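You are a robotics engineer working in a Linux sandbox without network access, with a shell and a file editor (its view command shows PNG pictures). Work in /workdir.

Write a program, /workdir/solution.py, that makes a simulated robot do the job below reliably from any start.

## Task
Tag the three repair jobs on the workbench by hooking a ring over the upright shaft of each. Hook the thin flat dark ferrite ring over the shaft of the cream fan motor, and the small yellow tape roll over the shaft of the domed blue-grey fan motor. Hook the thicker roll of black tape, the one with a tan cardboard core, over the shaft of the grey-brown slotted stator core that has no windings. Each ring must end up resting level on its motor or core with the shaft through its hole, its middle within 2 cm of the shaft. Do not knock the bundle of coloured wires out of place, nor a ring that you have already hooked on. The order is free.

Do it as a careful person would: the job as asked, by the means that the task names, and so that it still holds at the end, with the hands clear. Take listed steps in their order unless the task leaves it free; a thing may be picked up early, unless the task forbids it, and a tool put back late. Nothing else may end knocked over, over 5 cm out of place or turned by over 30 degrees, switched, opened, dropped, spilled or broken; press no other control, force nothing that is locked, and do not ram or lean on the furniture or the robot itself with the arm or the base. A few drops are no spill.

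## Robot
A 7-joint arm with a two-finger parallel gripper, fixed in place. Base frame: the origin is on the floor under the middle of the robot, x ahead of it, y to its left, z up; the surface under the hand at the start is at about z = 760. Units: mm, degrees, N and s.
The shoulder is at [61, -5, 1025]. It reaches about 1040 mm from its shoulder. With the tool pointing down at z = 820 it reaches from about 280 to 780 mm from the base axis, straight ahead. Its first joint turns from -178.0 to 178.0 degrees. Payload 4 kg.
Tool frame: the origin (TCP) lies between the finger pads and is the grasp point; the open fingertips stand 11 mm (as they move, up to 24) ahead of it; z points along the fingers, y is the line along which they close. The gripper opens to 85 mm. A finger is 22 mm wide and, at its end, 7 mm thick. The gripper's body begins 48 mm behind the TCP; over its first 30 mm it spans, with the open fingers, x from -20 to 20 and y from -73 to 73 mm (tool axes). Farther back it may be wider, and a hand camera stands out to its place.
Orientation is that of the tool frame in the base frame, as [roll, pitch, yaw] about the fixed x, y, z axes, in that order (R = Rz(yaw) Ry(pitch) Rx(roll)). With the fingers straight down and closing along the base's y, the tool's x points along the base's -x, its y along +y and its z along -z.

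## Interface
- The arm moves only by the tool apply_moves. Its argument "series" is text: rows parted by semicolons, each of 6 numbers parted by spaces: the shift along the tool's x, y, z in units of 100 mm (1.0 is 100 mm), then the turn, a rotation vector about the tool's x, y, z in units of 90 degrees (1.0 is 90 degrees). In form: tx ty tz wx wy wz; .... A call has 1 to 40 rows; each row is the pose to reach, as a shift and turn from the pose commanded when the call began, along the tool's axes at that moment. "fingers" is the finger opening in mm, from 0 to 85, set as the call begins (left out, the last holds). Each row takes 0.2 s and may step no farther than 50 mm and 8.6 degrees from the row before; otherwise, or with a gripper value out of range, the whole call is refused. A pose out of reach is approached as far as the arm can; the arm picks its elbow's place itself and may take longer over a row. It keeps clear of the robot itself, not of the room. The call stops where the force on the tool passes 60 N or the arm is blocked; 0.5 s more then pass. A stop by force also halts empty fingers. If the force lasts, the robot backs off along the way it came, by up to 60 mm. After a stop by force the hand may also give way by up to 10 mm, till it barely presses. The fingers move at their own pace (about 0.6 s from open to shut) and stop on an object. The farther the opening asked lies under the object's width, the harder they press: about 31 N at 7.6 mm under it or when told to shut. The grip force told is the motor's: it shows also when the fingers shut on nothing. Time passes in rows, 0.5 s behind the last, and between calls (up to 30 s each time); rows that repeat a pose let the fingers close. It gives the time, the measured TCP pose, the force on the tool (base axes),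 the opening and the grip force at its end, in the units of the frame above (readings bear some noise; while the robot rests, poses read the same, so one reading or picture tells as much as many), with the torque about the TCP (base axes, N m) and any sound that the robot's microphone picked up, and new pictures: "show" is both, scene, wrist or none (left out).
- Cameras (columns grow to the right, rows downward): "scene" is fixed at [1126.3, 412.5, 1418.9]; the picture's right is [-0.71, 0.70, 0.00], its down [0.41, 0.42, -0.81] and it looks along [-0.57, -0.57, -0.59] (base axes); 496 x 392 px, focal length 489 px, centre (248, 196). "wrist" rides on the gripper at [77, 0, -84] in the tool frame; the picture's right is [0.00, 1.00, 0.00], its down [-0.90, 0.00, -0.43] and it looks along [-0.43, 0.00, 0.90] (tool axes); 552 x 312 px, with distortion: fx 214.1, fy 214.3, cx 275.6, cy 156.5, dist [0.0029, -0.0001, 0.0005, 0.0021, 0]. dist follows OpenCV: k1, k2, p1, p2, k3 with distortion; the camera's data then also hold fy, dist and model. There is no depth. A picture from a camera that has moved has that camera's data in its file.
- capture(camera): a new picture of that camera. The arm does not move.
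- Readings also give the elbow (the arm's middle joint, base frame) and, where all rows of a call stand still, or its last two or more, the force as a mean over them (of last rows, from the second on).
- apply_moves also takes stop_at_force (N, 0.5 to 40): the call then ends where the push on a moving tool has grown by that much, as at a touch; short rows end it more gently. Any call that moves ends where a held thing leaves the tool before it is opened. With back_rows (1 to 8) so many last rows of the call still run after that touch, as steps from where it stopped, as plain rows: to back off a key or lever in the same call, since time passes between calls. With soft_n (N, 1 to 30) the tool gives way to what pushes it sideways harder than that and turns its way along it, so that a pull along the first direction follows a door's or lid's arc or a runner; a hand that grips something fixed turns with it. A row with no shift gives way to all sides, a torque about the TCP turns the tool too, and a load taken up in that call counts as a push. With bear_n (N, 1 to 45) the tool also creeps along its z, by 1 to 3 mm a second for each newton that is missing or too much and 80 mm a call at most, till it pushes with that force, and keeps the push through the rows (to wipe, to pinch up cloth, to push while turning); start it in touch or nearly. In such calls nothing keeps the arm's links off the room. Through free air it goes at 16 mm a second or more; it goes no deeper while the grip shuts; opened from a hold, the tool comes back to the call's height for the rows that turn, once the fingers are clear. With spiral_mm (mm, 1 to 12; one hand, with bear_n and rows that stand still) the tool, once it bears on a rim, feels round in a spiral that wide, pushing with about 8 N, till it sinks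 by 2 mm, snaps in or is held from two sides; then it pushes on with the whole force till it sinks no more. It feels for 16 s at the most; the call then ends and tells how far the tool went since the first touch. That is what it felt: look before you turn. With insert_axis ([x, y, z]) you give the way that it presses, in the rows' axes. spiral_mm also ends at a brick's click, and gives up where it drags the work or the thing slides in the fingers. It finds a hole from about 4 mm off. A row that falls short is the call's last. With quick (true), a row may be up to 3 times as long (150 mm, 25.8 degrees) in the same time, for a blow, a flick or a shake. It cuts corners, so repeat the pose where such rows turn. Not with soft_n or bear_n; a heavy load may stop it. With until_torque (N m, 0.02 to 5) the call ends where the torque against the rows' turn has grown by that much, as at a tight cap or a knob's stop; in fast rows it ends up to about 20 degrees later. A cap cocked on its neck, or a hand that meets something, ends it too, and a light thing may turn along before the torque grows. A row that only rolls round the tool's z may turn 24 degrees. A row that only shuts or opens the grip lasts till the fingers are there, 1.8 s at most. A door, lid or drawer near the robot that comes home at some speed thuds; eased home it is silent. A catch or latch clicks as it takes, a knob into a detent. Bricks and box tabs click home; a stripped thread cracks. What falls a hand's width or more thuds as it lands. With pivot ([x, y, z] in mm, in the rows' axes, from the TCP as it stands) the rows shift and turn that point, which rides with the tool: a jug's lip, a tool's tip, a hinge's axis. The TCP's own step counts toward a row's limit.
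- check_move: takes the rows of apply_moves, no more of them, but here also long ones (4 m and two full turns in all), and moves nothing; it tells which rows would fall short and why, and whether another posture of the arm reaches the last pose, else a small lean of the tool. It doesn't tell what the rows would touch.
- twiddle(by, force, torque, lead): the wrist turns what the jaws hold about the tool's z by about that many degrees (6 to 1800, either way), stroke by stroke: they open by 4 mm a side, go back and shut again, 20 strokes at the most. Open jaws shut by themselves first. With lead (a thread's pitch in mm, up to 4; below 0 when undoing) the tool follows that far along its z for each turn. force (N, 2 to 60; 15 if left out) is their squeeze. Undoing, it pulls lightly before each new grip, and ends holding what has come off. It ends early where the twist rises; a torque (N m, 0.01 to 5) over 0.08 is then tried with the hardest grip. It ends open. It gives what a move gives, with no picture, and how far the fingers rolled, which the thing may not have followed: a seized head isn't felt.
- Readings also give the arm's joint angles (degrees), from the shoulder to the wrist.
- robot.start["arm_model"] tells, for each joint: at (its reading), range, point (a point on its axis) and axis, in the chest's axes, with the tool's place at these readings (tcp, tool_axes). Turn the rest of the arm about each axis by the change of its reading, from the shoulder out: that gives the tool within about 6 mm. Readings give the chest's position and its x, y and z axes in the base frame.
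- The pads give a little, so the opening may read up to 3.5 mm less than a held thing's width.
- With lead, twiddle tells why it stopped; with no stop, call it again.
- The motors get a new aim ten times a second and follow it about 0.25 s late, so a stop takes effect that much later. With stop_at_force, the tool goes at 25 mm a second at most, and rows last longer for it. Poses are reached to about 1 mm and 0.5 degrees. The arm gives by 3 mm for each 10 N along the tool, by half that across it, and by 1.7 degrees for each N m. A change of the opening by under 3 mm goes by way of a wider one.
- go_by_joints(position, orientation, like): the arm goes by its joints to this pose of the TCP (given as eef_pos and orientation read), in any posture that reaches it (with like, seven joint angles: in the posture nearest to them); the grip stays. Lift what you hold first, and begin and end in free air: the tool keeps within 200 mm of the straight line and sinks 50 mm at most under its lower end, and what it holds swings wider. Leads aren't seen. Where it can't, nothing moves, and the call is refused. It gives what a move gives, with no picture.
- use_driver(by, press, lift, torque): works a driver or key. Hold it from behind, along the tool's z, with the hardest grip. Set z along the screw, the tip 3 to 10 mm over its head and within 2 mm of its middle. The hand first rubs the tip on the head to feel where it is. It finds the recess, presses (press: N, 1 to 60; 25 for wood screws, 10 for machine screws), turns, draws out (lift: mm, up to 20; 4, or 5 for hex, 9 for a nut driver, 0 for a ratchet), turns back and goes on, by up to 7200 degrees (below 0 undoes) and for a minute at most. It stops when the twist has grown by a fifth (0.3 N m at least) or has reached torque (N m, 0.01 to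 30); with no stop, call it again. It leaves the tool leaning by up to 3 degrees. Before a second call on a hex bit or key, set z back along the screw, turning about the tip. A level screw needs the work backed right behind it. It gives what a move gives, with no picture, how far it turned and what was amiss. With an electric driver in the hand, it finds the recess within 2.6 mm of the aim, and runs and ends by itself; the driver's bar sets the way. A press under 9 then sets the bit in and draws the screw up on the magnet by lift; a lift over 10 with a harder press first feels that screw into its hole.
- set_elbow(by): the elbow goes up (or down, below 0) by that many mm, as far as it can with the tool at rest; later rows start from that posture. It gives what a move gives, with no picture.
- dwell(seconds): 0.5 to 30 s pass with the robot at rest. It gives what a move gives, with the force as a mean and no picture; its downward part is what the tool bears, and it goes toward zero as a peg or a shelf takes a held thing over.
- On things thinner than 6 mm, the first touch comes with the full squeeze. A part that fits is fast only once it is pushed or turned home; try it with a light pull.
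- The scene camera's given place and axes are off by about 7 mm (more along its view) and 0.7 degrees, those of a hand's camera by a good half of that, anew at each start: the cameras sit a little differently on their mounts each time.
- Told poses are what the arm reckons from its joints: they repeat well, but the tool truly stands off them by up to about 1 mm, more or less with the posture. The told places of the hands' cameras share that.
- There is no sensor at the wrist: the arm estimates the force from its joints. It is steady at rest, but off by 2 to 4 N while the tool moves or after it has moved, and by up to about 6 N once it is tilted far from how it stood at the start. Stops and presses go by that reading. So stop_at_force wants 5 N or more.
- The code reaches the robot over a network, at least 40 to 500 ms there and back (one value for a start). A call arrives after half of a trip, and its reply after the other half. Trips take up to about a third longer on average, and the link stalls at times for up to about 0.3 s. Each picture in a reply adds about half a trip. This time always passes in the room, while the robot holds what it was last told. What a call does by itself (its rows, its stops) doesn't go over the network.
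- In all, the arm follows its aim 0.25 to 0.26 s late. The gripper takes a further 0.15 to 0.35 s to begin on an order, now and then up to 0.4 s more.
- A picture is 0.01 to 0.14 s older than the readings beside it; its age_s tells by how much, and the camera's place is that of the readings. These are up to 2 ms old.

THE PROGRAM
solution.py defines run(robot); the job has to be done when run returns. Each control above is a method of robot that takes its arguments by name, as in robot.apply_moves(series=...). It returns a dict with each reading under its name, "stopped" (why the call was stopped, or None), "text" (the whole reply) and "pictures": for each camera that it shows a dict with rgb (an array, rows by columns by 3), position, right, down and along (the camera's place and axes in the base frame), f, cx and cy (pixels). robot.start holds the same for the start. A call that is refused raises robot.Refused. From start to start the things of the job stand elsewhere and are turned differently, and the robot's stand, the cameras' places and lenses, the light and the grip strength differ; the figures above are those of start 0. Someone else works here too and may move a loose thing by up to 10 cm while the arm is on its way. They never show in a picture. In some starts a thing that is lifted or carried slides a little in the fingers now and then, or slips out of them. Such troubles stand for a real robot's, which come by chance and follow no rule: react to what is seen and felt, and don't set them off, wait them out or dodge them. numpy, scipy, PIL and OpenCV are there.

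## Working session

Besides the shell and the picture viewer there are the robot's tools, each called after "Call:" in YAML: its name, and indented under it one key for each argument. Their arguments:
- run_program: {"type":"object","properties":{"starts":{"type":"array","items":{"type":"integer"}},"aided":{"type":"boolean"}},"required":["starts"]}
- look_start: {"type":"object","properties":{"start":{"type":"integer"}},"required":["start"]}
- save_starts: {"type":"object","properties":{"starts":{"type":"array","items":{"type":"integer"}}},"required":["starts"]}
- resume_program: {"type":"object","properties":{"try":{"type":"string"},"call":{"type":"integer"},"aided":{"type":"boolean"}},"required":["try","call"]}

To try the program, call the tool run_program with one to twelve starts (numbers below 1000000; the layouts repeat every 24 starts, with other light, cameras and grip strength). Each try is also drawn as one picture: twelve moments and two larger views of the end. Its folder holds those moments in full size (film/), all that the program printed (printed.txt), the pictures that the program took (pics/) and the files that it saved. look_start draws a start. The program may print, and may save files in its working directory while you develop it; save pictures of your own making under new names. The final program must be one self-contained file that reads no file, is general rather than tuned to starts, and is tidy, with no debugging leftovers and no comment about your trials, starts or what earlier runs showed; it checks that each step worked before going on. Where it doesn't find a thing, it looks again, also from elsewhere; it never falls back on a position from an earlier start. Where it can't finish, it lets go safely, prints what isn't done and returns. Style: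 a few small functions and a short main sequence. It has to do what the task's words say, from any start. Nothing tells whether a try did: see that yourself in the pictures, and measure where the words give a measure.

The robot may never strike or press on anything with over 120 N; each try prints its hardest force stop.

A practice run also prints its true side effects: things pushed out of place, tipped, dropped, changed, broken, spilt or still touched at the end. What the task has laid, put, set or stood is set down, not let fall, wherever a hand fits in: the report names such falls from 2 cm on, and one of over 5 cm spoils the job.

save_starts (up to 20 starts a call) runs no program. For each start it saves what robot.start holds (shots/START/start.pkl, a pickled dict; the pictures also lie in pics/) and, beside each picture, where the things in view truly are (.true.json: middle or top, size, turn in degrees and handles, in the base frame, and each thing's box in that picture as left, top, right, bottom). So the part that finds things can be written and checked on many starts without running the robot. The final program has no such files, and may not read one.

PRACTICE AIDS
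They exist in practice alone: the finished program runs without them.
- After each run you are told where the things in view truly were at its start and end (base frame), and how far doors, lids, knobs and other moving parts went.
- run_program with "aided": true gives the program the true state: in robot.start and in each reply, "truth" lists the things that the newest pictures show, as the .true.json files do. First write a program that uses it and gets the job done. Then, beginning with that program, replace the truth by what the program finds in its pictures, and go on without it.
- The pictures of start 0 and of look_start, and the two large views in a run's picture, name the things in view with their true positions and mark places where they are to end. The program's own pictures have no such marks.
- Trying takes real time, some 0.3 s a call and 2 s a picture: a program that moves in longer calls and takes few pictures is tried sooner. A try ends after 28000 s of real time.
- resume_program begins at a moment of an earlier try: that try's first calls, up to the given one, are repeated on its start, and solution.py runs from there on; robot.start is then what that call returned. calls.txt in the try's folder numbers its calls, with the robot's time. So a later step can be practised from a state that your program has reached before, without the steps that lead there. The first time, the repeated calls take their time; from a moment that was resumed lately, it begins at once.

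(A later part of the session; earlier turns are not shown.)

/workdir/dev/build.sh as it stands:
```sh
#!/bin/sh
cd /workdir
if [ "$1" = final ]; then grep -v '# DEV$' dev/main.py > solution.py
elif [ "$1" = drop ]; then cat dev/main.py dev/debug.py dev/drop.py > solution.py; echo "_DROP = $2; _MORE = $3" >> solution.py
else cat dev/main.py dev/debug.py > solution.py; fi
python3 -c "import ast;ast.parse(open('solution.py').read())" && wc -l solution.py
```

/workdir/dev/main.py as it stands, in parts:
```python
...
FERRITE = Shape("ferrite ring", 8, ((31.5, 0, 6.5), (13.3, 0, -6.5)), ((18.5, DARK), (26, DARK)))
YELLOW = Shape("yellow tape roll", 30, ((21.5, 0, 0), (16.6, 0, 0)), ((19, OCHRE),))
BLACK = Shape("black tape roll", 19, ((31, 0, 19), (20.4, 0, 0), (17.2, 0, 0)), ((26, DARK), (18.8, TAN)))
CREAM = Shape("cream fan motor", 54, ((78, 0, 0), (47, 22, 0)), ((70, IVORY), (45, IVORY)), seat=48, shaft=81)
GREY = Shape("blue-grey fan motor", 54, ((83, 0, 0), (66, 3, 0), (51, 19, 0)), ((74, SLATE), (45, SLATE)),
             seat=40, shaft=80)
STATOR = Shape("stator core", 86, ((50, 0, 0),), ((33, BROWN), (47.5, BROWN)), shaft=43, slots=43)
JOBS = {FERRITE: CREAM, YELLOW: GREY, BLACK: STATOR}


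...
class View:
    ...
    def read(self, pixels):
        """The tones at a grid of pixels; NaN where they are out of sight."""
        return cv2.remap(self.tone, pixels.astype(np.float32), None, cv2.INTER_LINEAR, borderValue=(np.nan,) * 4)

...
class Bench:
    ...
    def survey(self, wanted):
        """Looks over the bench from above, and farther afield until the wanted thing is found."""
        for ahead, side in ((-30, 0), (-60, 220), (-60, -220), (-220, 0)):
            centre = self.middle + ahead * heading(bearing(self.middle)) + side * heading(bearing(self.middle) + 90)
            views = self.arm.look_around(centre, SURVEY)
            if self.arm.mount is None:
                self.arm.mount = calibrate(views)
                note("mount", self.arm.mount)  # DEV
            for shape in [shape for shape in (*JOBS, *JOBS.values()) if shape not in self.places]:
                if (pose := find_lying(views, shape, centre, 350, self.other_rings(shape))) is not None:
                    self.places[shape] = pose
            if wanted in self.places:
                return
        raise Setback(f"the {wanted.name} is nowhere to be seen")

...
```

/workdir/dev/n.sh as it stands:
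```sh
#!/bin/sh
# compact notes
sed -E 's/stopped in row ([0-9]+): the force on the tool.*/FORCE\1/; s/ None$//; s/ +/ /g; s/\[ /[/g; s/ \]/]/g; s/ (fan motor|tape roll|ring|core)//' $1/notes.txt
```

```bash
cd /workdir; for r in 017_start5 018_start9; do echo == $r; sh dev/n.sh runs/$r | sed -n '8,$p' | grep -v placings | cut -c1-130; done
```

```text
== 017_start5
#12 beside 0. 0.
#17 find ferrite 0.31 0.48 [606.68 232.77 781.6 -0.03 -0.04]
#17 find ferrite 0.33 0.72 [602.03 232.45 780.89 0.01 9.85]
#22 find ferrite 0.33 0.62 [600.39 232.24 779.65 -0.02 9.77]
#22 find ferrite 0.33 0.61 [599.59 232.29 777.91 -0.01 0.07]
#22 find ferrite 0.34 0.43 [601.97 230.91 793.07 0.04 -0.09]
#22 find ferrite 0.32 0.47 [601.29 229.75 793.19 23.98 0.01]
#22 find ferrite 0.32 0.6 [600.66 231.36 780.61 11.71 13.86]
#22 find ferrite 0.31 0.62 [600.47 233.2 781.89 -11.48 11.02]
#22 find ferrite 0.32 0.58 [599.46 233.57 780.41 -15.1 0.01]
#22 find ferrite 0.31 0.45 [598.26 234.62 793.48 -12.02 -20.67]
#22 find ferrite 0.31 0.62 [597.66 231.12 779.93 11.87 -20.34]
#22 find ferrite 0.26 0.39 [601.68 221.84 790.94 47.79 -0.09]
#22 find ferrite 0.25 0.4 [605.79 224.79 796.4 41.45 23.62]
#22 find ferrite 0.23 0.47 [610.18 225.85 792.52 23.95 41.56]
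#22 find ferrite 0.21 0.46 [611.68 232.22 793.34 0.03 46.98]
#22 find ferrite 0.21 0.48 [610.28 238.71 792.12 -24.01 41.53]
#22 find ferrite 0.23 0.45 [605.65 242.88 792.54 -41.11 23.96]
#22 find ferrite 0.29 0.88 [707.74 265.91 790.56 -47.3 -18.47]
#22 find ferrite 0.4 0.88 [707.87 265.94 790.23 -47.03 -19.]
#22 find ferrite 0.25 0.29 [590.4 237.22 801.66 -24.04 -41.71]
#22 find ferrite 0.25 0.39 [588.58 235.02 786.16 0.11 -48.03]
#22 find ferrite 0.26 0.4 [591.4 224.52 784.39 24.04 -41.63]
#22 find ferrite 0.29 0.43 [716.85 260.26 771.4 41.76 -23.92]
#22 find ferrite 0.27 0.56 [714.05 263.01 775.17 65.75 -7.64]
#22 find ferrite 0.16 0.44 [591.96 245.14 772.37 58.12 33.16]
#22 find ferrite 0.14 0.46 [586.36 224.77 771.21 -33.19 57.61]
#22 find ferrite 0.16 0.39 [700.65 262.52 803.06 -65.54 -0.63]
#22 find ferrite 0.29 0.88 [707.68 265.92 790.57 -47.41 -19.08]
#22 find ferrite 0.18 0.42 [614.22 227.72 744.83 -33.15 -58.12]
#22 find ferrite 0.17 0.4 [614.9 233.73 756.9 -0.02 -66.]
#22 find ferrite 0.17 0.43 [612.5 239.58 768.31 32.98 -58.31]
#22 find ferrite 0.28 0.51 [719.34 262.16 770.3 57.02 -29.28]
#27 find ferrite 0.46 0.89 [707.5 265.83 791.1 -47.44 -18.75]
#27 grip 7.91 112.32 35. [8.6 0.16 35.]
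#28 at [688.2 260.3 955.4] [-179.3 16.1 111.9] F [0.1 -0.7 -0.2] w 73.2 0.1
#29 find ferrite 0.48 0.94 [708.41 266.09 791.95 -45.47 -17.97]
#31 at [706.6 269.6 809.3] [-179.3 16.1 112.4] F [-0.8 1. -0.3] w 73.2 0.1
#32 at [707.3 270.2 799.4] [-179.7 15.9 111.8] F [-0.3 0.5 -0.7] w 73.2 0.1
#34 at [707. 270.4 802.7] [-179.8 15.8 111.8] F [0. 0.5 -0.6] w 62.8 36.
#37 find ferrite 0.47 0.96 [775.99 1.68 914.6 0.08 -0.14]
#37 sight 0.99 [776.71 1.88 813.05 -0.01 0.01]
#39 at [771.2 2.5 880.3] [-179.7 -35.5 0.2] F [-0.1 1.1 -0.6] w 62.8 35.3 FORCE24
#39 left 1.61 [0. 0. 0.]
#40 at [771.2 2.3 880.3] [179.9 -35.2 0.4] F [0.1 0.8 -1.1] w 72.8 0.
#43 find cream 0.3 0.68 [776.61 1.85 813.01 -0.01 0.01]
#43 find cream 0.28 0.69 [776.61 1.88 812.99 -0. 0.]
#43 find ferrite 0.63 0.81 [776.85 1.82 870.3 0.01 -0.31]
#43 cpu 31. 160.92 36.51
== 018_start9
#7 find stator 0.47 0.84 [589.55 350.5 847.1 -0. 0.]
#12 find cream 0.41 0.76 [777.88 4.24 814.11 -0.01 -0.]
#12 beside 0. 0.
#17 find ferrite 0.16 0.28 [717.79 257.18 794.78 -24.07 -0.14]
#17 find ferrite 0.15 0.26 [715.02 256.27 793.95 -12.24 -20.82]
#17 find ferrite 0.15 0.32 [711.37 263.88 796.27 48.08 0.31]
#17 find ferrite 0.18 0.32 [797.23 171. 838.32 -0.23 47.35]
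#17 find ferrite 0.21 0.25 [790.15 193.09 840.9 -24.07 41.56]
#17 find ferrite 0.16 0.32 [772.75 209.79 840.99 -41.6 23.91]
#17 find ferrite 0.16 0.33 [714.09 263.88 785.19 -48.03 -0.1]
#17 find ferrite 0.24 0.77 [711.71 267.84 792.34 -50.06 -24.71]
#17 find ferrite 0.15 0.36 [753.81 171.8 855.73 -23.94 -41.54]
#17 find ferrite 0.14 0.26 [706.42 171.46 839.95 -0.09 -47.91]
#17 find ferrite 0.16 0.4 [712.64 263.7 770.17 57.21 32.83]
#22 find ferrite 0.34 0.82 [711.79 267.82 791.75 -50.27 -24.9]
#22 grip 6.07 112.34 40. [8.35 0.34 40.]
#23 at [708.4 271.6 955.8] [176.6 16.1 113.2] F [1. -0.5 0.4] w 73.2 0.
#24 find ferrite 0.46 0.9 [711.45 267.69 793.06 -49.45 -24.38]
#26 at [710. 271.2 809.6] [176.6 16.1 113.1] F [1.5 -1.4 0.8] w 72.7 0.
#27 at [709.4 270.8 801.8] [176.6 16.1 113.1] F [1.8 -0.2 0.2] w 72.7 0.1
#29 at [708.7 271.5 805.2] [176.5 16.1 113.6] F [1.5 -0.8 0.5] w 62.9 43.9
#32 find ferrite 0.51 0.93 [778.4 5.22 915.87 -0.17 -0.19]
#32 sight 0.94 [777.92 4.21 813.72 -0.01 -0.]
#34 at [769.3 3.8 881.7] [179.9 -40.3 0.8] F [2. -0.2 0.7] w 62.9 43.7 FORCE23
#34 left 0.95 [0. 0. 0.]
#35 at [768.5 3.1 881.9] [-179.6 -40. 0.4] F [2.1 -0.3 -0.5] w 73.7 0.1
#38 find cream 0.31 0.69 [777.93 4.27 813.85 -0.01 -0.]
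#38 find cream 0.29 0.68 [777.92 4.27 813.82 -0. 0.]
#38 find ferrite 0.62 0.78 [778.21 4.17 870.49 -0.08 -0.21]
#38 cpu 26. 177.85 48.5
```

```bash
cd /workdir; python3 - <<'EOF'
p='dev/main.py'
s=open(p).read()
a='for shape in [shape for shape in (*JOBS, *JOBS.values()) if shape not in self.places]:'
assert a in s
s=s.replace(a,'for shape in [shape for shape in SEARCH_ORDER if shape not in self.places]:')
a='''JOBS = {FERRITE: CREAM, YELLOW: GREY, BLACK: STATOR}
'''
s=s.replace(a,a+'''SEARCH_ORDER = (BLACK, YELLOW, FERRITE, *JOBS.values())  # the black roll comes first, lest it pass for another ring
''')
open(p,'w').write(s)
EOF
sh dev/build.sh drop BLACK 3
```

```text
824 solution.py
```

Call:
run_program:
  starts: [2,3,7,10,13,16]

```text
start 2: the program ran to its end; ended at 87 s after 33 calls; force stops 0; side effects: none; picture: runs/019_start2/film.png
truly, at the start (base frame, mm): ferrite ring middle [755.0, -109.0, 767.0], turned 90.0 degrees; cream fan motor middle [778.0, -397.0, 809.0], turned 90.0 degrees; yellow tape roll middle [860.0, -164.0, 788.0], turned 90.0 degrees; grey fan motor middle [752.0, -231.0, 809.0], turned 90.0 degrees; insulating tape middle [595.0, -169.0, 773.0], turned 98.0 degrees; bare stator core middle [590.0, -50.0, 830.0], turned 90.0 degrees; lead wire bundle middle [798.0, -312.0, 816.0], turned 18.0 degrees; clear light bulb middle [520.0, 345.0, 871.0], turned 90.0 degrees; test board switch middle [521.0, 245.0, 816.0], turned to -0.0 degrees (shut 0.0, open 44.0); blue screw tray middle [505.0, 135.0, 771.0], turned 90.0 degrees
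truly, at the end (base frame, mm): ferrite ring middle [755.0, -109.0, 767.0], turned 90.0 degrees; cream fan motor middle [778.0, -397.0, 809.0], turned 90.0 degrees; yellow tape roll middle [860.0, -164.0, 788.0], turned 90.0 degrees; grey fan motor middle [752.0, -231.0, 809.0], turned 90.0 degrees; insulating tape middle [590.0, -50.0, 857.0], turned 139.0 degrees; bare stator core middle [590.0, -50.0, 830.0], turned 90.0 degrees; lead wire bundle middle [798.0, -312.0, 816.0], turned 18.0 degrees; wooden stator holder middle [590.0, -50.0, 788.0], turned 90.0 degrees; green plastic lid middle [715.0, 30.0, 771.0], turned 90.0 degrees; blue screw tray middle [505.0, 135.0, 771.0], turned 90.0 degrees; wooden stator holder middle [630.0, 135.0, 785.0], turned 90.0 degrees; grey motor shaft middle [760.0, -246.0, 870.0], turned to 0.1 degrees (shut 0.0, open 360.0); club hammer middle [841.0, -78.0, 778.0], turned -34.0 degrees; cardboard sheet middle [661.0, -327.0, 762.0], turned 90.0 degrees; grey motor cover middle [603.0, -395.0, 778.0], turned 90.0 degrees; fan stand spindle middle [823.0, 129.0, 844.0], turned to -0.0 degrees (shut 0.0, open 360.0)
truly, parts that move: test board switch turns from 0 (shut) to 44 (open) degrees: -0 at the start, -0 to -0 on the way, -0 at the end; grey motor shaft turns from 0 (shut) to 360 (open) degrees: 0.1 at the start, 0.1 to 0.1 on the way, 0.1 at the end; cream motor shaft turns from 0 (shut) to 360 (open) degrees: -0 at the start, -0 to -0 on the way, -0 at the end; green long-nose pliers handle turns from 2 (shut) to -22 (open) degrees: -0 at the start, -0 to -0 on the way, -0 at the end; paper press lever turns from 0 (shut) to 31 (open) degrees: -0 at the start, -0 to -0 on the way, -0 at the end; fan stand spindle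 turns from 0 (shut) to 360 (open) degrees: -0 at the start, -0 to -0 on the way, -0 at the end
Setback: the held thing left the tool

start 3: the program ran to its end; ended at 137 s after 55 calls; force stops 0; side effects: none; picture: runs/019_start3/film.png
truly, at the start (base frame, mm): ferrite ring middle [755.0, 291.0, 767.0], turned 90.0 degrees; cream fan motor middle [778.0, 3.0, 809.0], turned 90.0 degrees; yellow tape roll middle [860.0, 236.0, 788.0], turned 90.0 degrees; grey fan motor middle [752.0, 169.0, 809.0], turned 90.0 degrees; insulating tape middle [611.0, 167.0, 773.0], turned 102.0 degrees; bare stator core middle [590.0, 350.0, 830.0], turned 90.0 degrees; lead wire bundle middle [798.0, 88.0, 816.0], turned 18.0 degrees; green motor cover middle [575.0, -125.0, 778.0], turned 90.0 degrees; grey motor cover middle [603.0, 5.0, 778.0], turned 90.0 degrees; white polybag middle [679.0, -150.0, 771.0], its own corners [[738.0, -182.0, 763.0], [724.0, -85.0, 773.0], [611.0, -100.0, 773.0], [637.0, -220.0, 768.0]], 78% lying open; cream motor shaft middle [778.0, 3.0, 868.0], turned to -0.0 degrees (shut 0.0, open 360.0)
truly, at the end (base frame, mm): ferrite ring middle [755.0, 291.0, 767.0], turned 90.0 degrees; cream fan motor middle [778.0, 3.0, 809.0], turned 90.0 degrees; yellow tape roll middle [860.0, 236.0, 788.0], turned 90.0 degrees; grey fan motor middle [752.0, 169.0, 809.0], turned 90.0 degrees; insulating tape middle [590.0, 351.0, 857.0], turned 124.0 degrees; bare stator core middle [590.0, 350.0, 830.0], turned 90.0 degrees; lead wire bundle middle [798.0, 88.0, 816.0], turned 18.0 degrees; wooden stator holder middle [590.0, 350.0, 788.0], turned 90.0 degrees; grey motor shaft middle [760.0, 154.0, 870.0], turned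 to 0.1 degrees (shut 0.0, open 360.0); green plastic lid middle [715.0, 430.0, 771.0], turned 90.0 degrees; club hammer middle [841.0, 322.0, 778.0], turned -34.0 degrees; cardboard sheet middle [661.0, 73.0, 762.0], turned 90.0 degrees; wooden stator holder middle [630.0, 535.0, 785.0], turned 90.0 degrees; blue screw tray middle [505.0, 535.0, 771.0], turned 90.0 degrees; grey motor cover middle [603.0, 5.0, 778.0], turned 90.0 degrees; green long-nose pliers middle [862.0, 255.0, 767.0], turned 169.0 degrees
truly, parts that move: cream motor shaft turns from 0 (shut) to 360 (open) degrees: -0 at the start, -0 to -0 on the way, -0 at the end; grey motor shaft turns from 0 (shut) to 360 (open) degrees: 0.1 at the start, 0.1 to 0.1 on the way, 0.1 at the end; green long-nose pliers handle turns from 2 (shut) to -22 (open) degrees: -0 at the start, -0 to -0 on the way, -0 at the end; paper press lever turns from 0 (shut) to 31 (open) degrees: -0 at the start, -0 to -0 on the way, -0 at the end; test board switch turns from 0 (shut) to 44 (open) degrees: -0 at the start, -0 to -0 on the way, -0 at the end
Setback: the held thing left the tool

start 7: the program ran to its end; ended at 141 s after 55 calls; force stops 0; side effects: none; picture: runs/019_start7/film.png
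truly, at the start (base frame, mm): ferrite ring middle [755.0, 291.0, 767.0], turned 90.0 degrees; cream fan motor middle [778.0, 3.0, 809.0], turned 90.0 degrees; yellow tape roll middle [860.0, 236.0, 788.0], turned 90.0 degrees; grey fan motor middle [752.0, 169.0, 809.0], turned 90.0 degrees; insulating tape middle [588.0, 247.0, 772.0], turned -99.0 degrees; bare stator core middle [590.0, 350.0, 830.0], turned 90.0 degrees; lead wire bundle middle [798.0, 88.0, 816.0], turned 18.0 degrees
truly, at the end (base frame, mm): ferrite ring middle [755.0, 291.0, 767.0], turned 90.0 degrees; cream fan motor middle [778.0, 3.0, 809.0], turned 90.0 degrees; yellow tape roll middle [860.0, 236.0, 788.0], turned 90.0 degrees; grey fan motor middle [752.0, 169.0, 809.0], turned 90.0 degrees; insulating tape middle [590.0, 350.0, 857.0], turned -130.0 degrees; bare stator core middle [590.0, 350.0, 830.0], turned 90.0 degrees; lead wire bundle middle [798.0, 88.0, 816.0], turned 18.0 degrees; wooden stator holder middle [590.0, 350.0, 788.0], turned 90.0 degrees; grey motor shaft middle [760.0, 154.0, 870.0], turned to 0.1 degrees (shut 0.0, open 360.0); green plastic lid middle [715.0, 430.0, 771.0], turned 90.0 degrees; club hammer middle [841.0, 322.0, 778.0], turned -34.0 degrees; cardboard sheet middle [661.0, 73.0, 762.0], turned 90.0 degrees; wooden stator holder middle [630.0, 535.0, 785.0], turned 90.0 degrees; blue screw tray middle [505.0, 535.0, 771.0], turned 90.0 degrees; grey motor cover middle [603.0, 5.0, 778.0], turned 90.0 degrees; green long-nose pliers middle [862.0, 255.0, 767.0], turned 169.0 degrees
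truly, parts that move: grey motor shaft turns from 0 (shut) to 360 (open) degrees: 0.1 at the start, 0.1 to 0.1 on the way, 0.1 at the end; cream motor shaft turns from 0 (shut) to 360 (open) degrees: -0 at the start, -0 to -0 on the way, -0 at the end; green long-nose pliers handle turns from 2 (shut) to -22 (open) degrees: -0 at the start, -0 to -0 on the way, -0 at the end; paper press lever turns from 0 (shut) to 31 (open) degrees: -0 at the start, -0 to -0 on the way, -0 at the end; test board switch turns from 0 (shut) to 44 (open) degrees: -0 at the start, -0 to -0 on the way, -0 at the end; fan stand spindle turns from 0 (shut) to 360 (open) degrees: -0 at the start, -0 to -0 on the way, -0 at the end
Setback: the held thing left the tool

start 10: the program ran to its end; ended at 91 s after 31 calls; force stops 0; side effects: black tape was dropped, not set down; picture: runs/019_start10/film.png
truly, at the start (base frame, mm): ferrite ring middle [755.0, -109.0, 767.0], turned 90.0 degrees; cream fan motor middle [778.0, -397.0, 809.0], turned 90.0 degrees; yellow tape roll middle [860.0, -164.0, 788.0], turned 90.0 degrees; grey fan motor middle [752.0, -231.0, 809.0], turned 90.0 degrees; insulating tape middle [589.0, -202.0, 772.0], turned -112.0 degrees; bare stator core middle [590.0, -50.0, 830.0], turned 90.0 degrees; lead wire bundle middle [798.0, -312.0, 816.0], turned 18.0 degrees; grey motor cover middle [603.0, -395.0, 778.0], turned 90.0 degrees; cardboard sheet middle [661.0, -327.0, 762.0], turned 90.0 degrees; green motor cover middle [575.0, -525.0, 778.0], turned 90.0 degrees; grey motor shaft middle [760.0, -246.0, 870.0], turned to 0.1 degrees (shut 0.0, open 360.0); cream motor shaft middle [778.0, -397.0, 868.0], turned to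 -0.0 degrees (shut 0.0, open 360.0); wooden stator holder middle [590.0, -50.0, 788.0], turned 90.0 degrees
truly, at the end (base frame, mm): ferrite ring middle [755.0, -109.0, 767.0], turned 90.0 degrees; cream fan motor middle [778.0, -397.0, 809.0], turned 90.0 degrees; yellow tape roll middle [860.0, -164.0, 788.0], turned 90.0 degrees; grey fan motor middle [752.0, -231.0, 809.0], turned 90.0 degrees; insulating tape middle [590.0, -49.0, 857.0], turned -96.0 degrees; bare stator core middle [590.0, -50.0, 830.0], turned 90.0 degrees; lead wire bundle middle [798.0, -312.0, 816.0], turned 18.0 degrees; wooden stator holder middle [590.0, -50.0, 788.0], turned 90.0 degrees; green plastic lid middle [715.0, 30.0, 771.0], turned 90.0 degrees; blue screw tray middle [505.0, 135.0, 771.0], turned 90.0 degrees; wooden stator holder middle [630.0, 135.0, 785.0], turned 90.0 degrees; grey motor shaft middle [760.0, -246.0, 870.0], turned to 0.1 degrees (shut 0.0, open 360.0); club hammer middle [841.0, -78.0, 778.0], turned -34.0 degrees; cardboard sheet middle [661.0, -327.0, 762.0], turned 90.0 degrees; test board switch middle [521.0, 245.0, 816.0], turned to -0.0 degrees (shut 0.0, open 44.0); nylon coupling block middle [818.0, 52.0, 763.0], turned 35.0 degrees
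truly, parts that move: grey motor shaft turns from 0 (shut) to 360 (open) degrees: 0.1 at the start, 0.1 to 0.1 on the way, 0.1 at the end; cream motor shaft turns from 0 (shut) to 360 (open) degrees: -0 at the start, -0 to -0 on the way, -0 at the end; green long-nose pliers handle turns from 2 (shut) to -22 (open) degrees: -0 at the start, -0 to -0 on the way, -0 at the end; paper press lever turns from 0 (shut) to 31 (open) degrees: -0 at the start, -0 to -0 on the way, -0 at the end; test board switch turns from 0 (shut) to 44 (open) degrees: -0 at the start, -0 to -0 on the way, -0 at the end; fan stand spindle turns from 0 (shut) to 360 (open) degrees: -0 at the start, -0 to -0 on the way, -0 at the end
Setback: the held thing left the tool

start 13: the program ran to its end; ended at 84 s after 33 calls; force stops 0; side effects: black tape was dropped, not set down; picture: runs/019_start13/film.png
truly, at the start (base frame, mm): ferrite ring middle [755.0, 241.0, 767.0], turned 90.0 degrees; cream fan motor middle [778.0, -47.0, 809.0], turned 90.0 degrees; yellow tape roll middle [860.0, 186.0, 788.0], turned 90.0 degrees; grey fan motor middle [752.0, 119.0, 809.0], turned 90.0 degrees; insulating tape middle [564.0, 105.0, 772.0], turned -38.0 degrees; bare stator core middle [590.0, 300.0, 830.0], turned 90.0 degrees; lead wire bundle middle [798.0, 38.0, 816.0], turned 18.0 degrees; grey motor cover middle [603.0, -45.0, 778.0], turned 90.0 degrees; green motor cover middle [575.0, -175.0, 778.0], turned 90.0 degrees; cardboard sheet middle [661.0, 23.0, 762.0], turned 90.0 degrees; cream motor shaft middle [778.0, -47.0, 868.0], turned to -0.0 degrees (shut 0.0, open 360.0); grey motor shaft middle [760.0, 104.0, 870.0], turned to 0.1 degrees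 (shut 0.0, open 360.0); white polybag middle [679.0, -200.0, 771.0], its own corners [[738.0, -232.0, 763.0], [724.0, -135.0, 773.0], [611.0, -150.0, 773.0], [637.0, -270.0, 768.0]], 78% lying open
truly, at the end (base frame, mm): ferrite ring middle [755.0, 241.0, 767.0], turned 90.0 degrees; cream fan motor middle [778.0, -47.0, 809.0], turned 90.0 degrees; yellow tape roll middle [860.0, 186.0, 788.0], turned 90.0 degrees; grey fan motor middle [752.0, 119.0, 809.0], turned 90.0 degrees; insulating tape middle [589.0, 299.0, 857.0], turned -13.0 degrees; bare stator core middle [590.0, 300.0, 830.0], turned 90.0 degrees; lead wire bundle middle [798.0, 38.0, 816.0], turned 18.0 degrees; wooden stator holder middle [590.0, 300.0, 788.0], turned 90.0 degrees; grey motor shaft middle [760.0, 104.0, 870.0], turned to 0.1 degrees (shut 0.0, open 360.0); green plastic lid middle [715.0, 380.0, 771.0], turned 90.0 degrees; club hammer middle [841.0, 272.0, 778.0], turned -34.0 degrees; cardboard sheet middle [661.0, 23.0, 762.0], turned 90.0 degrees; wooden stator holder middle [630.0, 485.0, 785.0], turned 90.0 degrees; blue screw tray middle [505.0, 485.0, 771.0], turned 90.0 degrees; grey motor cover middle [603.0, -45.0, 778.0], turned 90.0 degrees; green long-nose pliers middle [862.0, 205.0, 767.0], turned 169.0 degrees
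truly, parts that move: cream motor shaft turns from 0 (shut) to 360 (open) degrees: -0 at the start, -0 to -0 on the way, -0 at the end; grey motor shaft turns from 0 (shut) to 360 (open) degrees: 0.1 at the start, 0.1 to 0.1 on the way, 0.1 at the end; green long-nose pliers handle turns from 2 (shut) to -22 (open) degrees: -0 at the start, -0 to -0 on the way, -0 at the end; paper press lever turns from 0 (shut) to 31 (open) degrees: -0 at the start, -0 to -0 on the way, -0 at the end; test board switch turns from 0 (shut) to 44 (open) degrees: -0 at the start, -0 to -0 on the way, -0 at the end; fan stand spindle turns from 0 (shut) to 360 (open) degrees: -0 at the start, -0 to -0 on the way, -0 at the end
Setback: the held thing left the tool

start 16: the program ran to its end; ended at 152 s after 62 calls; force stops 0; side effects: black tape tipped; picture: runs/019_start16/film.png
truly, at the start (base frame, mm): ferrite ring middle [805.0, 40.0, 767.0], turned 90.0 degrees; cream fan motor middle [828.0, -247.0, 809.0], turned 90.0 degrees; yellow tape roll middle [910.0, -14.0, 788.0], turned 90.0 degrees; grey fan motor middle [802.0, -81.0, 809.0], turned 90.0 degrees; insulating tape middle [611.0, -28.0, 772.0], turned 15.0 degrees; bare stator core middle [640.0, 100.0, 830.0], turned 90.0 degrees; lead wire bundle middle [848.0, -162.0, 816.0], turned 18.0 degrees; grey motor cover middle [653.0, -245.0, 778.0], turned 90.0 degrees; green motor cover middle [625.0, -375.0, 778.0], turned 90.0 degrees; cardboard sheet middle [711.0, -177.0, 762.0], turned 90.0 degrees; grey motor shaft middle [810.0, -96.0, 870.0], turned to 0.1 degrees (shut 0.0, open 360.0)
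truly, at the end (base frame, mm): ferrite ring middle [805.0, 40.0, 767.0], turned 90.0 degrees; cream fan motor middle [828.0, -247.0, 809.0], turned 90.0 degrees; yellow tape roll middle [910.0, -14.0, 788.0], turned 90.0 degrees; grey fan motor middle [802.0, -81.0, 809.0], turned 90.0 degrees; insulating tape middle [640.0, 100.0, 857.0], turned -124.0 degrees; bare stator core middle [640.0, 100.0, 830.0], turned 90.0 degrees; lead wire bundle middle [848.0, -162.0, 816.0], turned 18.0 degrees; wooden stator holder middle [640.0, 100.0, 788.0], turned 90.0 degrees; grey motor shaft middle [810.0, -96.0, 870.0], turned to 0.1 degrees (shut 0.0, open 360.0); green plastic lid middle [765.0, 180.0, 771.0], turned 90.0 degrees; blue screw tray middle [555.0, 285.0, 771.0], turned 90.0 degrees; club hammer middle [891.0, 71.0, 778.0], turned -34.0 degrees; wooden stator holder middle [680.0, 285.0, 785.0], turned 90.0 degrees; cardboard sheet middle [711.0, -177.0, 762.0], turned 90.0 degrees; grey motor cover middle [653.0, -245.0, 778.0], turned 90.0 degrees; green long-nose pliers middle [912.0, 5.0, 767.0], turned 169.0 degrees
truly, parts that move: grey motor shaft turns from 0 (shut) to 360 (open) degrees: 0.1 at the start, 0.1 to 0.1 on the way, 0.1 at the end; cream motor shaft turns from 0 (shut) to 360 (open) degrees: -0 at the start, -0 to -0 on the way, -0 at the end; green long-nose pliers handle turns from 2 (shut) to -22 (open) degrees: -0 at the start, -0 to -0 on the way, -0 at the end; paper press lever turns from 0 (shut) to 31 (open) degrees: -0 at the start, -0 to -0 on the way, -0 at the end; test board switch turns from 0 (shut) to 44 (open) degrees: -0 at the start, -0 to -0 on the way, -0 at the end
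Setback: the held thing left the tool
```

```bash
cd /workdir; sh dev/build.sh; for r in runs/013* runs/014*; do echo "$r $(grep DROP $r/notes.txt | cut -c1-40) | $(tail -2 $r/printed.txt | tr '\n' ' ' | cut -c1-110)"; done; ls runs/014_start30
```

```text
792 solution.py
runs/013_start24 #28 DROP at [854.9 -31.8 969.4] | Setback: the held thing left the tool 
runs/013_start25 #27 DROP at [ 850.6 -164.7  911.5] | Setback: the held thing left the tool 
runs/013_start27 #28 DROP at [830.9 223.5 970. ] | Setback: the held thing left the tool 
runs/013_start29 #29 DROP at [749.4 175.  950.9] | Setback: the held thing left the tool 
runs/013_start30 #27 DROP at [897.4 -13.7 892.8] | Setback: the held thing left the tool 
runs/013_start31 #28 DROP at [791.  199.4 971.4] | Setback: the held thing left the tool 
runs/013_start32 #28 DROP at [777.3 192.6 970.7] | Setback: the held thing left the tool 
runs/013_start33 #28 DROP at [756.6 179.8 967.9] | Setback: the held thing left the tool 
runs/014_start30 #28 DROP at [799.4 -74.3 970.9] | Setback: the held thing left the tool 
runs/014_start31 #27 DROP at [856.4 233.5 930.7] | Setback: the held thing left the tool 
runs/014_start33 #27 DROP at [847.5 233.2 969.2] | Setback: the fingers met something over the yellow tape roll Setback: the fingers met something over the yello
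runs/014_start34 #27 DROP at [ 841.1 -161.1  950.6] | Setback: the fingers missed the yellow tape roll Setback: the yellow tape roll has moved 
calls.txt
film
film.png
log.pkl
notes.txt
pics
printed.txt
solution.py
space_013.png
space_018.png
```

Call:
resume_program:
  try: "013_start31"
  call: 29

```text
start 31: the program ran to its end; ended at 344 s after 107 calls; force stops 0; side effects: none; picture: runs/020_start31/film.png
truly, at the start (base frame, mm): ferrite ring middle [755.0, 290.0, 767.0], turned 90.0 degrees; cream fan motor middle [778.0, 3.0, 809.0], turned 90.0 degrees; yellow tape roll middle [860.0, 236.0, 788.0], turned 90.0 degrees; grey fan motor middle [752.0, 169.0, 809.0], turned 90.0 degrees; insulating tape middle [588.0, 247.0, 772.0], turned -99.0 degrees; bare stator core middle [590.0, 350.0, 830.0], turned 90.0 degrees; lead wire bundle middle [798.0, 88.0, 816.0], turned 18.0 degrees; grey motor cover middle [603.0, 5.0, 778.0], turned 90.0 degrees; cardboard sheet middle [661.0, 73.0, 762.0], turned 90.0 degrees; green motor cover middle [575.0, -125.0, 778.0], turned 90.0 degrees; grey motor shaft middle [760.0, 154.0, 870.0], turned to 0.1 degrees (shut 0.0, open 360.0); cream motor shaft middle [778.0, 3.0, 868.0], turned to -0.0 degrees (shut 0.0, open 360.0); wooden stator holder middle [590.0, 350.0, 788.0], turned 90.0 degrees; white polybag middle [679.0, -151.0, 771.0], its own corners [[738.0, -183.0, 763.0], [724.0, -85.0, 773.0], [611.0, -100.0, 773.0], [637.0, -220.0, 768.0]], 78% lying open
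truly, at the end (base frame, mm): ferrite ring middle [778.0, 3.0, 869.0], turned -9.0 degrees; cream fan motor middle [778.0, 3.0, 809.0], turned 90.0 degrees; yellow tape roll middle [750.0, 172.0, 871.0], turned 162.0 degrees; grey fan motor middle [752.0, 169.0, 809.0], turned 90.0 degrees; insulating tape middle [590.0, 350.0, 857.0], turned -121.0 degrees; bare stator core middle [590.0, 350.0, 830.0], turned 90.0 degrees; lead wire bundle middle [798.0, 88.0, 816.0], turned 18.0 degrees; cream motor shaft middle [778.0, 3.0, 868.0], turned to -0.0 degrees (shut 0.0, open 360.0); grey motor shaft middle [760.0, 154.0, 870.0], turned to 1.3 degrees (shut 0.0, open 360.0); grey motor cover middle [603.0, 5.0, 778.0], turned 90.0 degrees; white polybag middle [679.0, -151.0, 770.0], its own corners [[739.0, -184.0, 763.0], [724.0, -84.0, 773.0], [609.0, -100.0, 773.0], [636.0, -221.0, 770.0]], 81% lying open; cardboard sheet middle [661.0, 73.0, 762.0], turned 90.0 degrees; trade card middle [863.0, -2.0, 760.0], turned 174.0 degrees; green motor cover middle [575.0, -125.0, 778.0], turned 90.0 degrees; insulating film offcut middle [830.0, 139.0, 760.0], turned 90.0 degrees; taped mixer shell middle [970.0, -1.0, 805.0], turned 90.0 degrees
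truly, parts that move: grey motor shaft turns from 0 (shut) to 360 (open) degrees: 0.1 at the start, 0.1 to 1.5 on the way, 1.3 at the end; cream motor shaft turns from 0 (shut) to 360 (open) degrees: -0 at the start, -0 to -0 on the way, -0 at the end; green long-nose pliers handle turns from 2 (shut) to -22 (open) degrees: -0 at the start, -0 to -0 on the way, -0 at the end; paper press lever turns from 0 (shut) to 31 (open) degrees: -0 at the start, -0 to -0 on the way, -0 at the end; red wire stripper handle turns from 10 (shut) to -14 (open) degrees: 0 at the start, 0 to 0 on the way, 0 at the end; test board switch turns from 0 (shut) to 44 (open) degrees: -0 at the start, -0 to -0 on the way, -0 at the end; fan stand spindle turns from 0 (shut) to 360 (open) degrees: -0 at the start, -0 to -0 on the way, -0 at the end
```

```bash
cd /workdir; python3 - <<'EOF'
import cv2,numpy as np,glob
ims=[]
for r in ('013_start24','013_start27','013_start32','013_start33','014_start30','014_start33'):
    f=sorted(glob.glob(f'runs/{r}/film/*'))
    f=[x for x in f if 'wrist' not in x][-1]
    im=cv2.resize(cv2.imread(f),(420,332)); cv2.putText(im,r,(3,16),0,.6,(0,255,255),2); ims.append(im)
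cv2.imwrite('v/a.png',np.vstack([np.hstack(ims[:3]),np.hstack(ims[3:])]))
EOF
```

```text
(no output)
```

View /workdir/v/a.png

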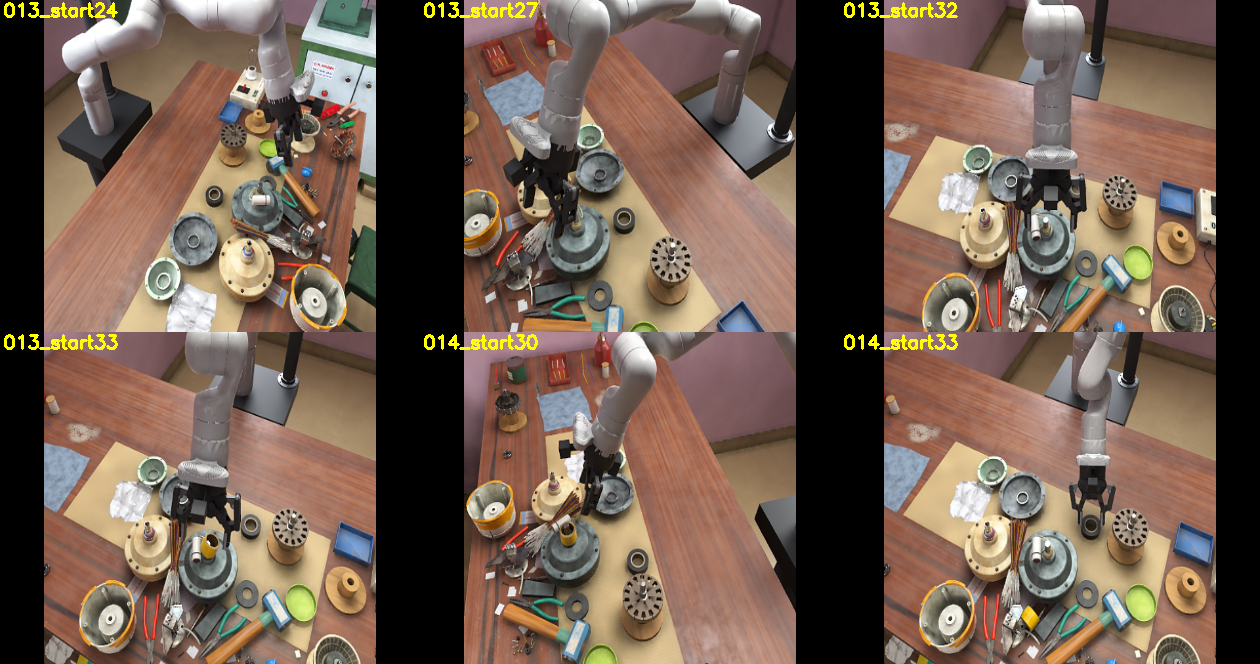

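Call:
resume_program:
  try: "013_start33"
  call: 29

```text
start 33: the program ran to its end; ended at 524 s after 162 calls; force stops 0; side effects: none; picture: runs/021_start33/film.png
truly, at the start (base frame, mm): ferrite ring middle [755.0, 291.0, 767.0], turned 90.0 degrees; cream fan motor middle [778.0, 3.0, 809.0], turned 90.0 degrees; yellow tape roll middle [860.0, 236.0, 788.0], turned 90.0 degrees; grey fan motor middle [752.0, 169.0, 809.0], turned 90.0 degrees; insulating tape middle [590.0, 238.0, 772.0], turned 66.0 degrees; bare stator core middle [590.0, 350.0, 830.0], turned 90.0 degrees; lead wire bundle middle [798.0, 88.0, 816.0], turned 18.0 degrees; green motor cover middle [575.0, -125.0, 778.0], turned 90.0 degrees; grey motor cover middle [603.0, 5.0, 778.0], turned 90.0 degrees; cardboard sheet middle [661.0, 73.0, 762.0], turned 90.0 degrees; cream motor shaft middle [778.0, 3.0, 868.0], turned to -0.0 degrees (shut 0.0, open 360.0); white polybag middle [679.0, -150.0, 771.0], its own corners [[738.0, -182.0, 763.0], [724.0, -85.0, 773.0], [611.0, -100.0, 773.0], [637.0, -220.0, 768.0]], 78% lying open; grey motor shaft middle [760.0, 154.0, 870.0], turned to 0.1 degrees (shut 0.0, open 360.0)
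truly, at the end (base frame, mm): ferrite ring middle [778.0, 3.0, 869.0], turned 16.0 degrees; cream fan motor middle [778.0, 3.0, 809.0], turned 90.0 degrees; yellow tape roll middle [754.0, 172.0, 871.0], turned 46.0 degrees; grey fan motor middle [752.0, 169.0, 809.0], turned 90.0 degrees; insulating tape middle [589.0, 351.0, 857.0], turned 41.0 degrees; bare stator core middle [590.0, 350.0, 830.0], turned 90.0 degrees; lead wire bundle middle [799.0, 88.0, 816.0], turned 19.0 degrees; cream motor shaft middle [778.0, 3.0, 868.0], turned to -0.0 degrees (shut 0.0, open 360.0); grey motor shaft middle [747.0, 152.0, 870.0], turned to -43.1 degrees (shut 0.0, open 360.0); grey motor cover middle [603.0, 5.0, 778.0], turned 90.0 degrees; white polybag middle [678.0, -150.0, 770.0], its own corners [[739.0, -184.0, 763.0], [724.0, -83.0, 773.0], [609.0, -100.0, 773.0], [636.0, -221.0, 770.0]], 81% lying open; cardboard sheet middle [661.0, 73.0, 762.0], turned 90.0 degrees; trade card middle [863.0, -1.0, 760.0], turned 174.0 degrees; green motor cover middle [575.0, -125.0, 778.0], turned 90.0 degrees; taped mixer shell middle [970.0, -1.0, 805.0], turned 90.0 degrees; insulating film offcut middle [830.0, 139.0, 760.0], turned 90.0 degrees
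truly, parts that move: cream motor shaft turns from 0 (shut) to 360 (open) degrees: -0 at the start, -0 to -0 on the way, -0 at the end; grey motor shaft turns from 0 (shut) to 360 (open) degrees: 0.1 at the start, -45.3 to 0.2 on the way, -43.1 at the end; green long-nose pliers handle turns from 2 (shut) to -22 (open) degrees: -0 at the start, -0 to -0 on the way, -0 at the end; paper press lever turns from 0 (shut) to 31 (open) degrees: -0 at the start, -0 to -0 on the way, -0 at the end; red wire stripper handle turns from 10 (shut) to -14 (open) degrees: 0 at the start, 0 to 0 on the way, 0 at the end; fan stand spindle turns from 0 (shut) to 360 (open) degrees: -0 at the start, -0 to -0 on the way, -0 at the end; test board switch turns from 0 (shut) to 44 (open) degrees: -0 at the start, -0 to -0 on the way, -0 at the end
Setback: the yellow tape roll is nowhere to be seen
Setback: the black tape roll has moved
```

Call:
resume_program:
  try: "014_start33"
  call: 28

```text
start 33: the program crashed; ended at 1406 s after 620 calls; force stops 0; side effects: tape roll tipped; black tape tipped; tape roll was dropped, not set down; picture: runs/022_start33/film.png
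truly, at the start (base frame, mm): ferrite ring middle [755.0, 291.0, 767.0], turned 90.0 degrees; cream fan motor middle [778.0, 3.0, 809.0], turned 90.0 degrees; yellow tape roll middle [860.0, 236.0, 788.0], turned 90.0 degrees; grey fan motor middle [752.0, 169.0, 809.0], turned 90.0 degrees; insulating tape middle [590.0, 238.0, 772.0], turned 66.0 degrees; bare stator core middle [590.0, 350.0, 830.0], turned 90.0 degrees; lead wire bundle middle [798.0, 88.0, 816.0], turned 18.0 degrees; green motor cover middle [575.0, -125.0, 778.0], turned 90.0 degrees; grey motor cover middle [603.0, 5.0, 778.0], turned 90.0 degrees; cardboard sheet middle [661.0, 73.0, 762.0], turned 90.0 degrees; cream motor shaft middle [778.0, 3.0, 868.0], turned to -0.0 degrees (shut 0.0, open 360.0); white polybag middle [679.0, -150.0, 771.0], its own corners [[738.0, -182.0, 763.0], [724.0, -85.0, 773.0], [611.0, -100.0, 773.0], [637.0, -220.0, 768.0]], 78% lying open; grey motor shaft middle [760.0, 154.0, 870.0], turned to 0.1 degrees (shut 0.0, open 360.0)
truly, at the end (base frame, mm): ferrite ring middle [755.0, 291.0, 767.0], turned 90.0 degrees; cream fan motor middle [778.0, 3.0, 809.0], turned 90.0 degrees; yellow tape roll middle [872.0, 170.0, 783.0], turned -108.0 degrees; grey fan motor middle [752.0, 170.0, 809.0], turned 90.0 degrees; insulating tape middle [587.0, 321.0, 876.0], turned 5.0 degrees; bare stator core middle [593.0, 350.0, 830.0], turned 87.0 degrees; lead wire bundle middle [799.0, 89.0, 816.0], turned 18.0 degrees; cream motor shaft middle [778.0, 3.0, 868.0], turned to -0.0 degrees (shut 0.0, open 360.0); grey motor shaft middle [760.0, 154.0, 870.0], turned to 0.0 degrees (shut 0.0, open 360.0); grey motor cover middle [603.0, 6.0, 778.0], turned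 90.0 degrees; white polybag middle [678.0, -150.0, 771.0], its own corners [[737.0, -182.0, 763.0], [723.0, -84.0, 773.0], [610.0, -99.0, 773.0], [636.0, -219.0, 768.0]], 78% lying open; cardboard sheet middle [661.0, 74.0, 762.0], turned 90.0 degrees; trade card middle [863.0, -1.0, 760.0], turned 174.0 degrees; green motor cover middle [575.0, -124.0, 778.0], turned 90.0 degrees; insulating film offcut middle [830.0, 139.0, 760.0], turned 90.0 degrees; taped mixer shell middle [970.0, -1.0, 805.0], turned 90.0 degrees
truly, parts that move: cream motor shaft turns from 0 (shut) to 360 (open) degrees: -0 at the start, -0 to -0 on the way, -0 at the end; grey motor shaft turns from 0 (shut) to 360 (open) degrees: 0.1 at the start, 0 to 0.1 on the way, 0 at the end; green long-nose pliers handle turns from 2 (shut) to -22 (open) degrees: -0 at the start, -0.1 to -0 on the way, -0.1 at the end; paper press lever turns from 0 (shut) to 31 (open) degrees: -0 at the start, -0 to -0 on the way, -0 at the end; red wire stripper handle turns from 10 (shut) to -14 (open) degrees: 0 at the start, 0 to 0 on the way, 0 at the end; test board switch turns from 0 (shut) to 44 (open) degrees: -0 at the start, -0 to -0 on the way, -0 at the end; fan stand spindle turns from 0 (shut) to 360 (open) degrees: -0 at the start, -0 to -0 on the way, -0 at the end
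pe roll does not go down over the shaft
Setback: the black tape roll has slipped from the fingers
Setback: the yellow tape roll is nowhere to be seen
Setback: the fingers met something over the ferrite ring
Setback: the fingers met something over the ferrite ring
Setback: the fingers met something over the ferrite ring
Traceback (most recent call last):
  File "solution.py", line 789, in run
    try: _run(_Proxy(robot))
         ~~~~^^^^^^^^^^^^^^^
  File "solution.py", line 750, in run
    attempt(hook, arm, bench, ring)
    ~~~~~~~^^^^^^^^^^^^^^^^^^^^^^^^
  File "solution.py", line 736, in attempt
    return step(*arguments)
  File "solution.py", line 714, in hook
    points, place = surface(bench.inspect(post)), bench.places[post]
                            ~~~~~~~~~~~~~^^^^^^
  File "solution.py", line 580, in inspect
    views = self.arm.look_around(last, spots)
  File "solution.py", line 540, in look_around
    return [self.look(np.r_[point[:2], height] + ahead * heading(azimuth) + side * heading(azimuth + 90),
            ~~~~~~~~~^^^^^^^^^^^^^^^^^^^^^^^^^^^^^^^^^^^^^^^^^^^^^^^^^^^^^^^^^^^^^^^^^^^^^^^^^^^^^^^^^^^^
  File "solution.py", line 533, in look
    self.move(within_reach(position, rotation), rotation, step=30, hold=2, show="wrist", **options)
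    ~~~~~~~~~^^^^^^^^^^^^^^^^^^^^^^^^^^^^^^^^^^^^^^^^^^^^^^^^^^^^^^^^^^^^^^^^^^^^^^^^^^^^^^^^^^^^^^
  File "solution.py", line 509, in move
    if not self.glide(position, rotation, **options):
           ~~~~~~~~~~^^^^^^^^^^^^^^^^^^^^^^^^^^^^^^^
  File "solution.py", line 505, in glide
    self.order(self.robot.apply_moves, series="; ".join(rows), **options)
    ~~~~~~~~~~^^^^^^^^^^^^^^^^^^^^^^^^^^^^^^^^^^^^^^^^^^^^^^^^^^^^^^^^^^^
  File "solution.py", line 484, in order
    self.update(control(**arguments))
                ~~~~~~~^^^^^^^^^^^^^
  File "solution.py", line 778, in call
    if sum(bool(c[2].get("pictures")) for c in _LOG["calls"]) > 260: raise RuntimeError("picture budget")
                                                                     ^^^^^^^^^^^^^^^^^^^^^^^^^^^^^^^^^^^^
RuntimeError: picture budget
```

```bash
cd /workdir; sh dev/n.sh runs/022_start33 | grep -v placings | head -48 | cut -c1-150; echo; sh dev/n.sh runs/021_start33 | head -9 | cut -c1-150; grep mount runs/01[3-4]_start33/notes.txt
```

```text
#1 at [619.1 31.9 1065.5] [-179.9 -25.1 3.4] F [2.3 3. 0.9] w 53.6 0.1
#8 mount [-0.45 -0.45 8.58 -0.09 0.13 -0.01]
#8 find black 0.69 1. [590.65 238.57 779.95 -0.2 -0.06]
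#8 find yellow 0.15 0.31 [724.23 38.61 810.83 0.01 0.01]
#8 find ferrite 0.41 0.81 [755.69 291.11 768.07 0.01 -0.06]
#8 find cream 0.22 0.74 [778.32 3.78 813.8 -0. -0.01]
#8 find blue-grey 0.36 0.85 [752.46 169.78 813.35 0. -0.01]
#8 find stator 0.25 0.93 [590.5 350.47 845.92 -0. -0.]
#13 find cream 0.41 0.79 [778.63 4.26 812.78 -0. -0.01]
#13 beside 0. 0.
#18 find ferrite 0.57 0.94 [754.76 291.72 769.46 -0.01 0.13]
#18 grip -1.65 77.78 15. [9.6 0.34 15.]
#18 drag 6.38 [-27.22 20. 35.]
#19 at [740.6 280.6 945.9] [-179.6 -24.4 16.6] F [-0.4 1.8 1.4] w 73.3 0.1
#20 find ferrite 0.58 0.98 [754.99 291.8 770.42 -0. -2.07]
#21 at [740.6 280.3 945.2] [-179.6 -24.4 16.3] F [0.8 3.3 -1.] w 0. 24.6
#22 at [741.3 279.3 943.9] [-179.6 -24.4 15.8] F [0.9 2.2 -1.1] w 0. 25.4
#27 find cream 0.42 0.8 [778.44 4.52 812.67 0. -0.01]
#27 beside 0. 0.
#32 find ferrite 0.6 0.97 [754.73 291.82 768.99 -0.02 0.17]
#32 grip 2.78 82.79 15. [9.6 0.36 15.]
#32 drag 8.53 [-17.21 20. 35.]
#33 at [740.1 280.3 947.6] [-179.8 -24.5 17.] F [2.7 3.1 0.1] w 73.3 0.
#34 find ferrite 0.58 0.98 [755.18 292.04 770.75 -0.11 -2.04]
#35 at [740.2 280.2 946.2] [-179.8 -24.5 17.] F [2.3 4.1 -1.] w 0. 25.
#36 at [741. 278.9 942.4] [-179.8 -24.5 15.6] F [-1.9 4.2 0.5] w 0. 24.9
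#41 find cream 0.43 0.8 [778.52 4.57 812.56 0.01 -0.01]
#41 beside 0. 0.
#46 find ferrite 0.6 0.96 [754.74 291.72 769.28 -0.03 0.19]
#46 grip 2.27 82.78 15. [9.6 0.36 15.]
#46 drag 7.39 [-7.22 20. 35.]
#47 at [740.7 281.1 947.] [-179.5 -24.2 17.3] F [0.8 2.5 1.6] w 73.3 0.
#48 find ferrite 0.58 0.97 [754.76 291.87 771.52 0.11 -5.]
#49 at [740.7 281.2 946.] [-179.5 -24.2 17.3] F [1.4 2.4 0.1] w 0. 25.1
#50 at [741.5 279.5 941.6] [-179.4 -24.3 16.] F [0.6 3.9 0.9] w 0. 25.1
#55 find cream 0.43 0.79 [778.44 4.65 812.7 0.01 -0.01]
#55 beside 0. 0.
#60 find ferrite 0.6 0.96 [754.67 291.63 769.4 -0.05 0.28]
#60 grip 1.62 82.77 15. [9.6 0.37 15.]
#60 drag 6.91 [-7.23 20. 35.]
#61 at [740.4 281.6 946.4] [-179.6 -24.1 17.7] F [1.8 0. 1.4] w 73.3 0.
#62 find ferrite 0.58 0.98 [754.83 291.97 772.26 -0.02 -5.16]
#63 at [740.3 281.8 945.4] [-179.6 -24.1 17.7] F [0.5 -0.6 0.6] w 0. 27.6
#64 at [741.2 279.2 940.8] [-179.5 -24.1 16.4] F [0.3 4.1 1.9] w 0. 27.1
#69 find blue-grey 0.53 0.84 [751.78 170.58 813.59 -0. -0.]
#69 beside 1484. [-7.03 20.11]
#76 find yellow 0.15 0.35 [721.84 37.84 817.83 0.01 -0.01]
#99 find blue-grey 0.54 0.83 [751.85 170.44 813.85 -0. -0.]

#1 at [602.1 141. 1065.2] [-179.9 -24.9 14.6] F [2.4 1.6 0.4] w 53.6 0.1
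#8 mount [0.77 -1.04 7.63 -0.21 0.02 0.02]
#8 find black 0.7 1. [590.42 238.72 780.53 0.01 -0.13]
#8 find yellow 0.35 0.56 [743.08 176.65 892.51 -0.11 -0.15]
#8 find ferrite 0.58 0.93 [755.07 290.79 769.22 -0.09 0.02]
#8 find cream 0.3 0.74 [777.87 3.61 813.43 0.01 0.]
#8 find blue-grey 0.43 0.79 [752.07 169.54 813.63 0. 0.]
#8 find stator 0.46 0.93 [590.35 350.6 846.5 -0. -0.]
#13 find cream 0.42 0.79 [778.46 3.71 812.55 0.02 0.01]
runs/013_start33/notes.txt:#8 mount [ 0.54 -1.81  7.57 -0.28  0.01  0.01]
runs/014_start33/notes.txt:#8 mount [ 0.82 -1.6   6.49 -0.28 -0.02 -0.02]
```

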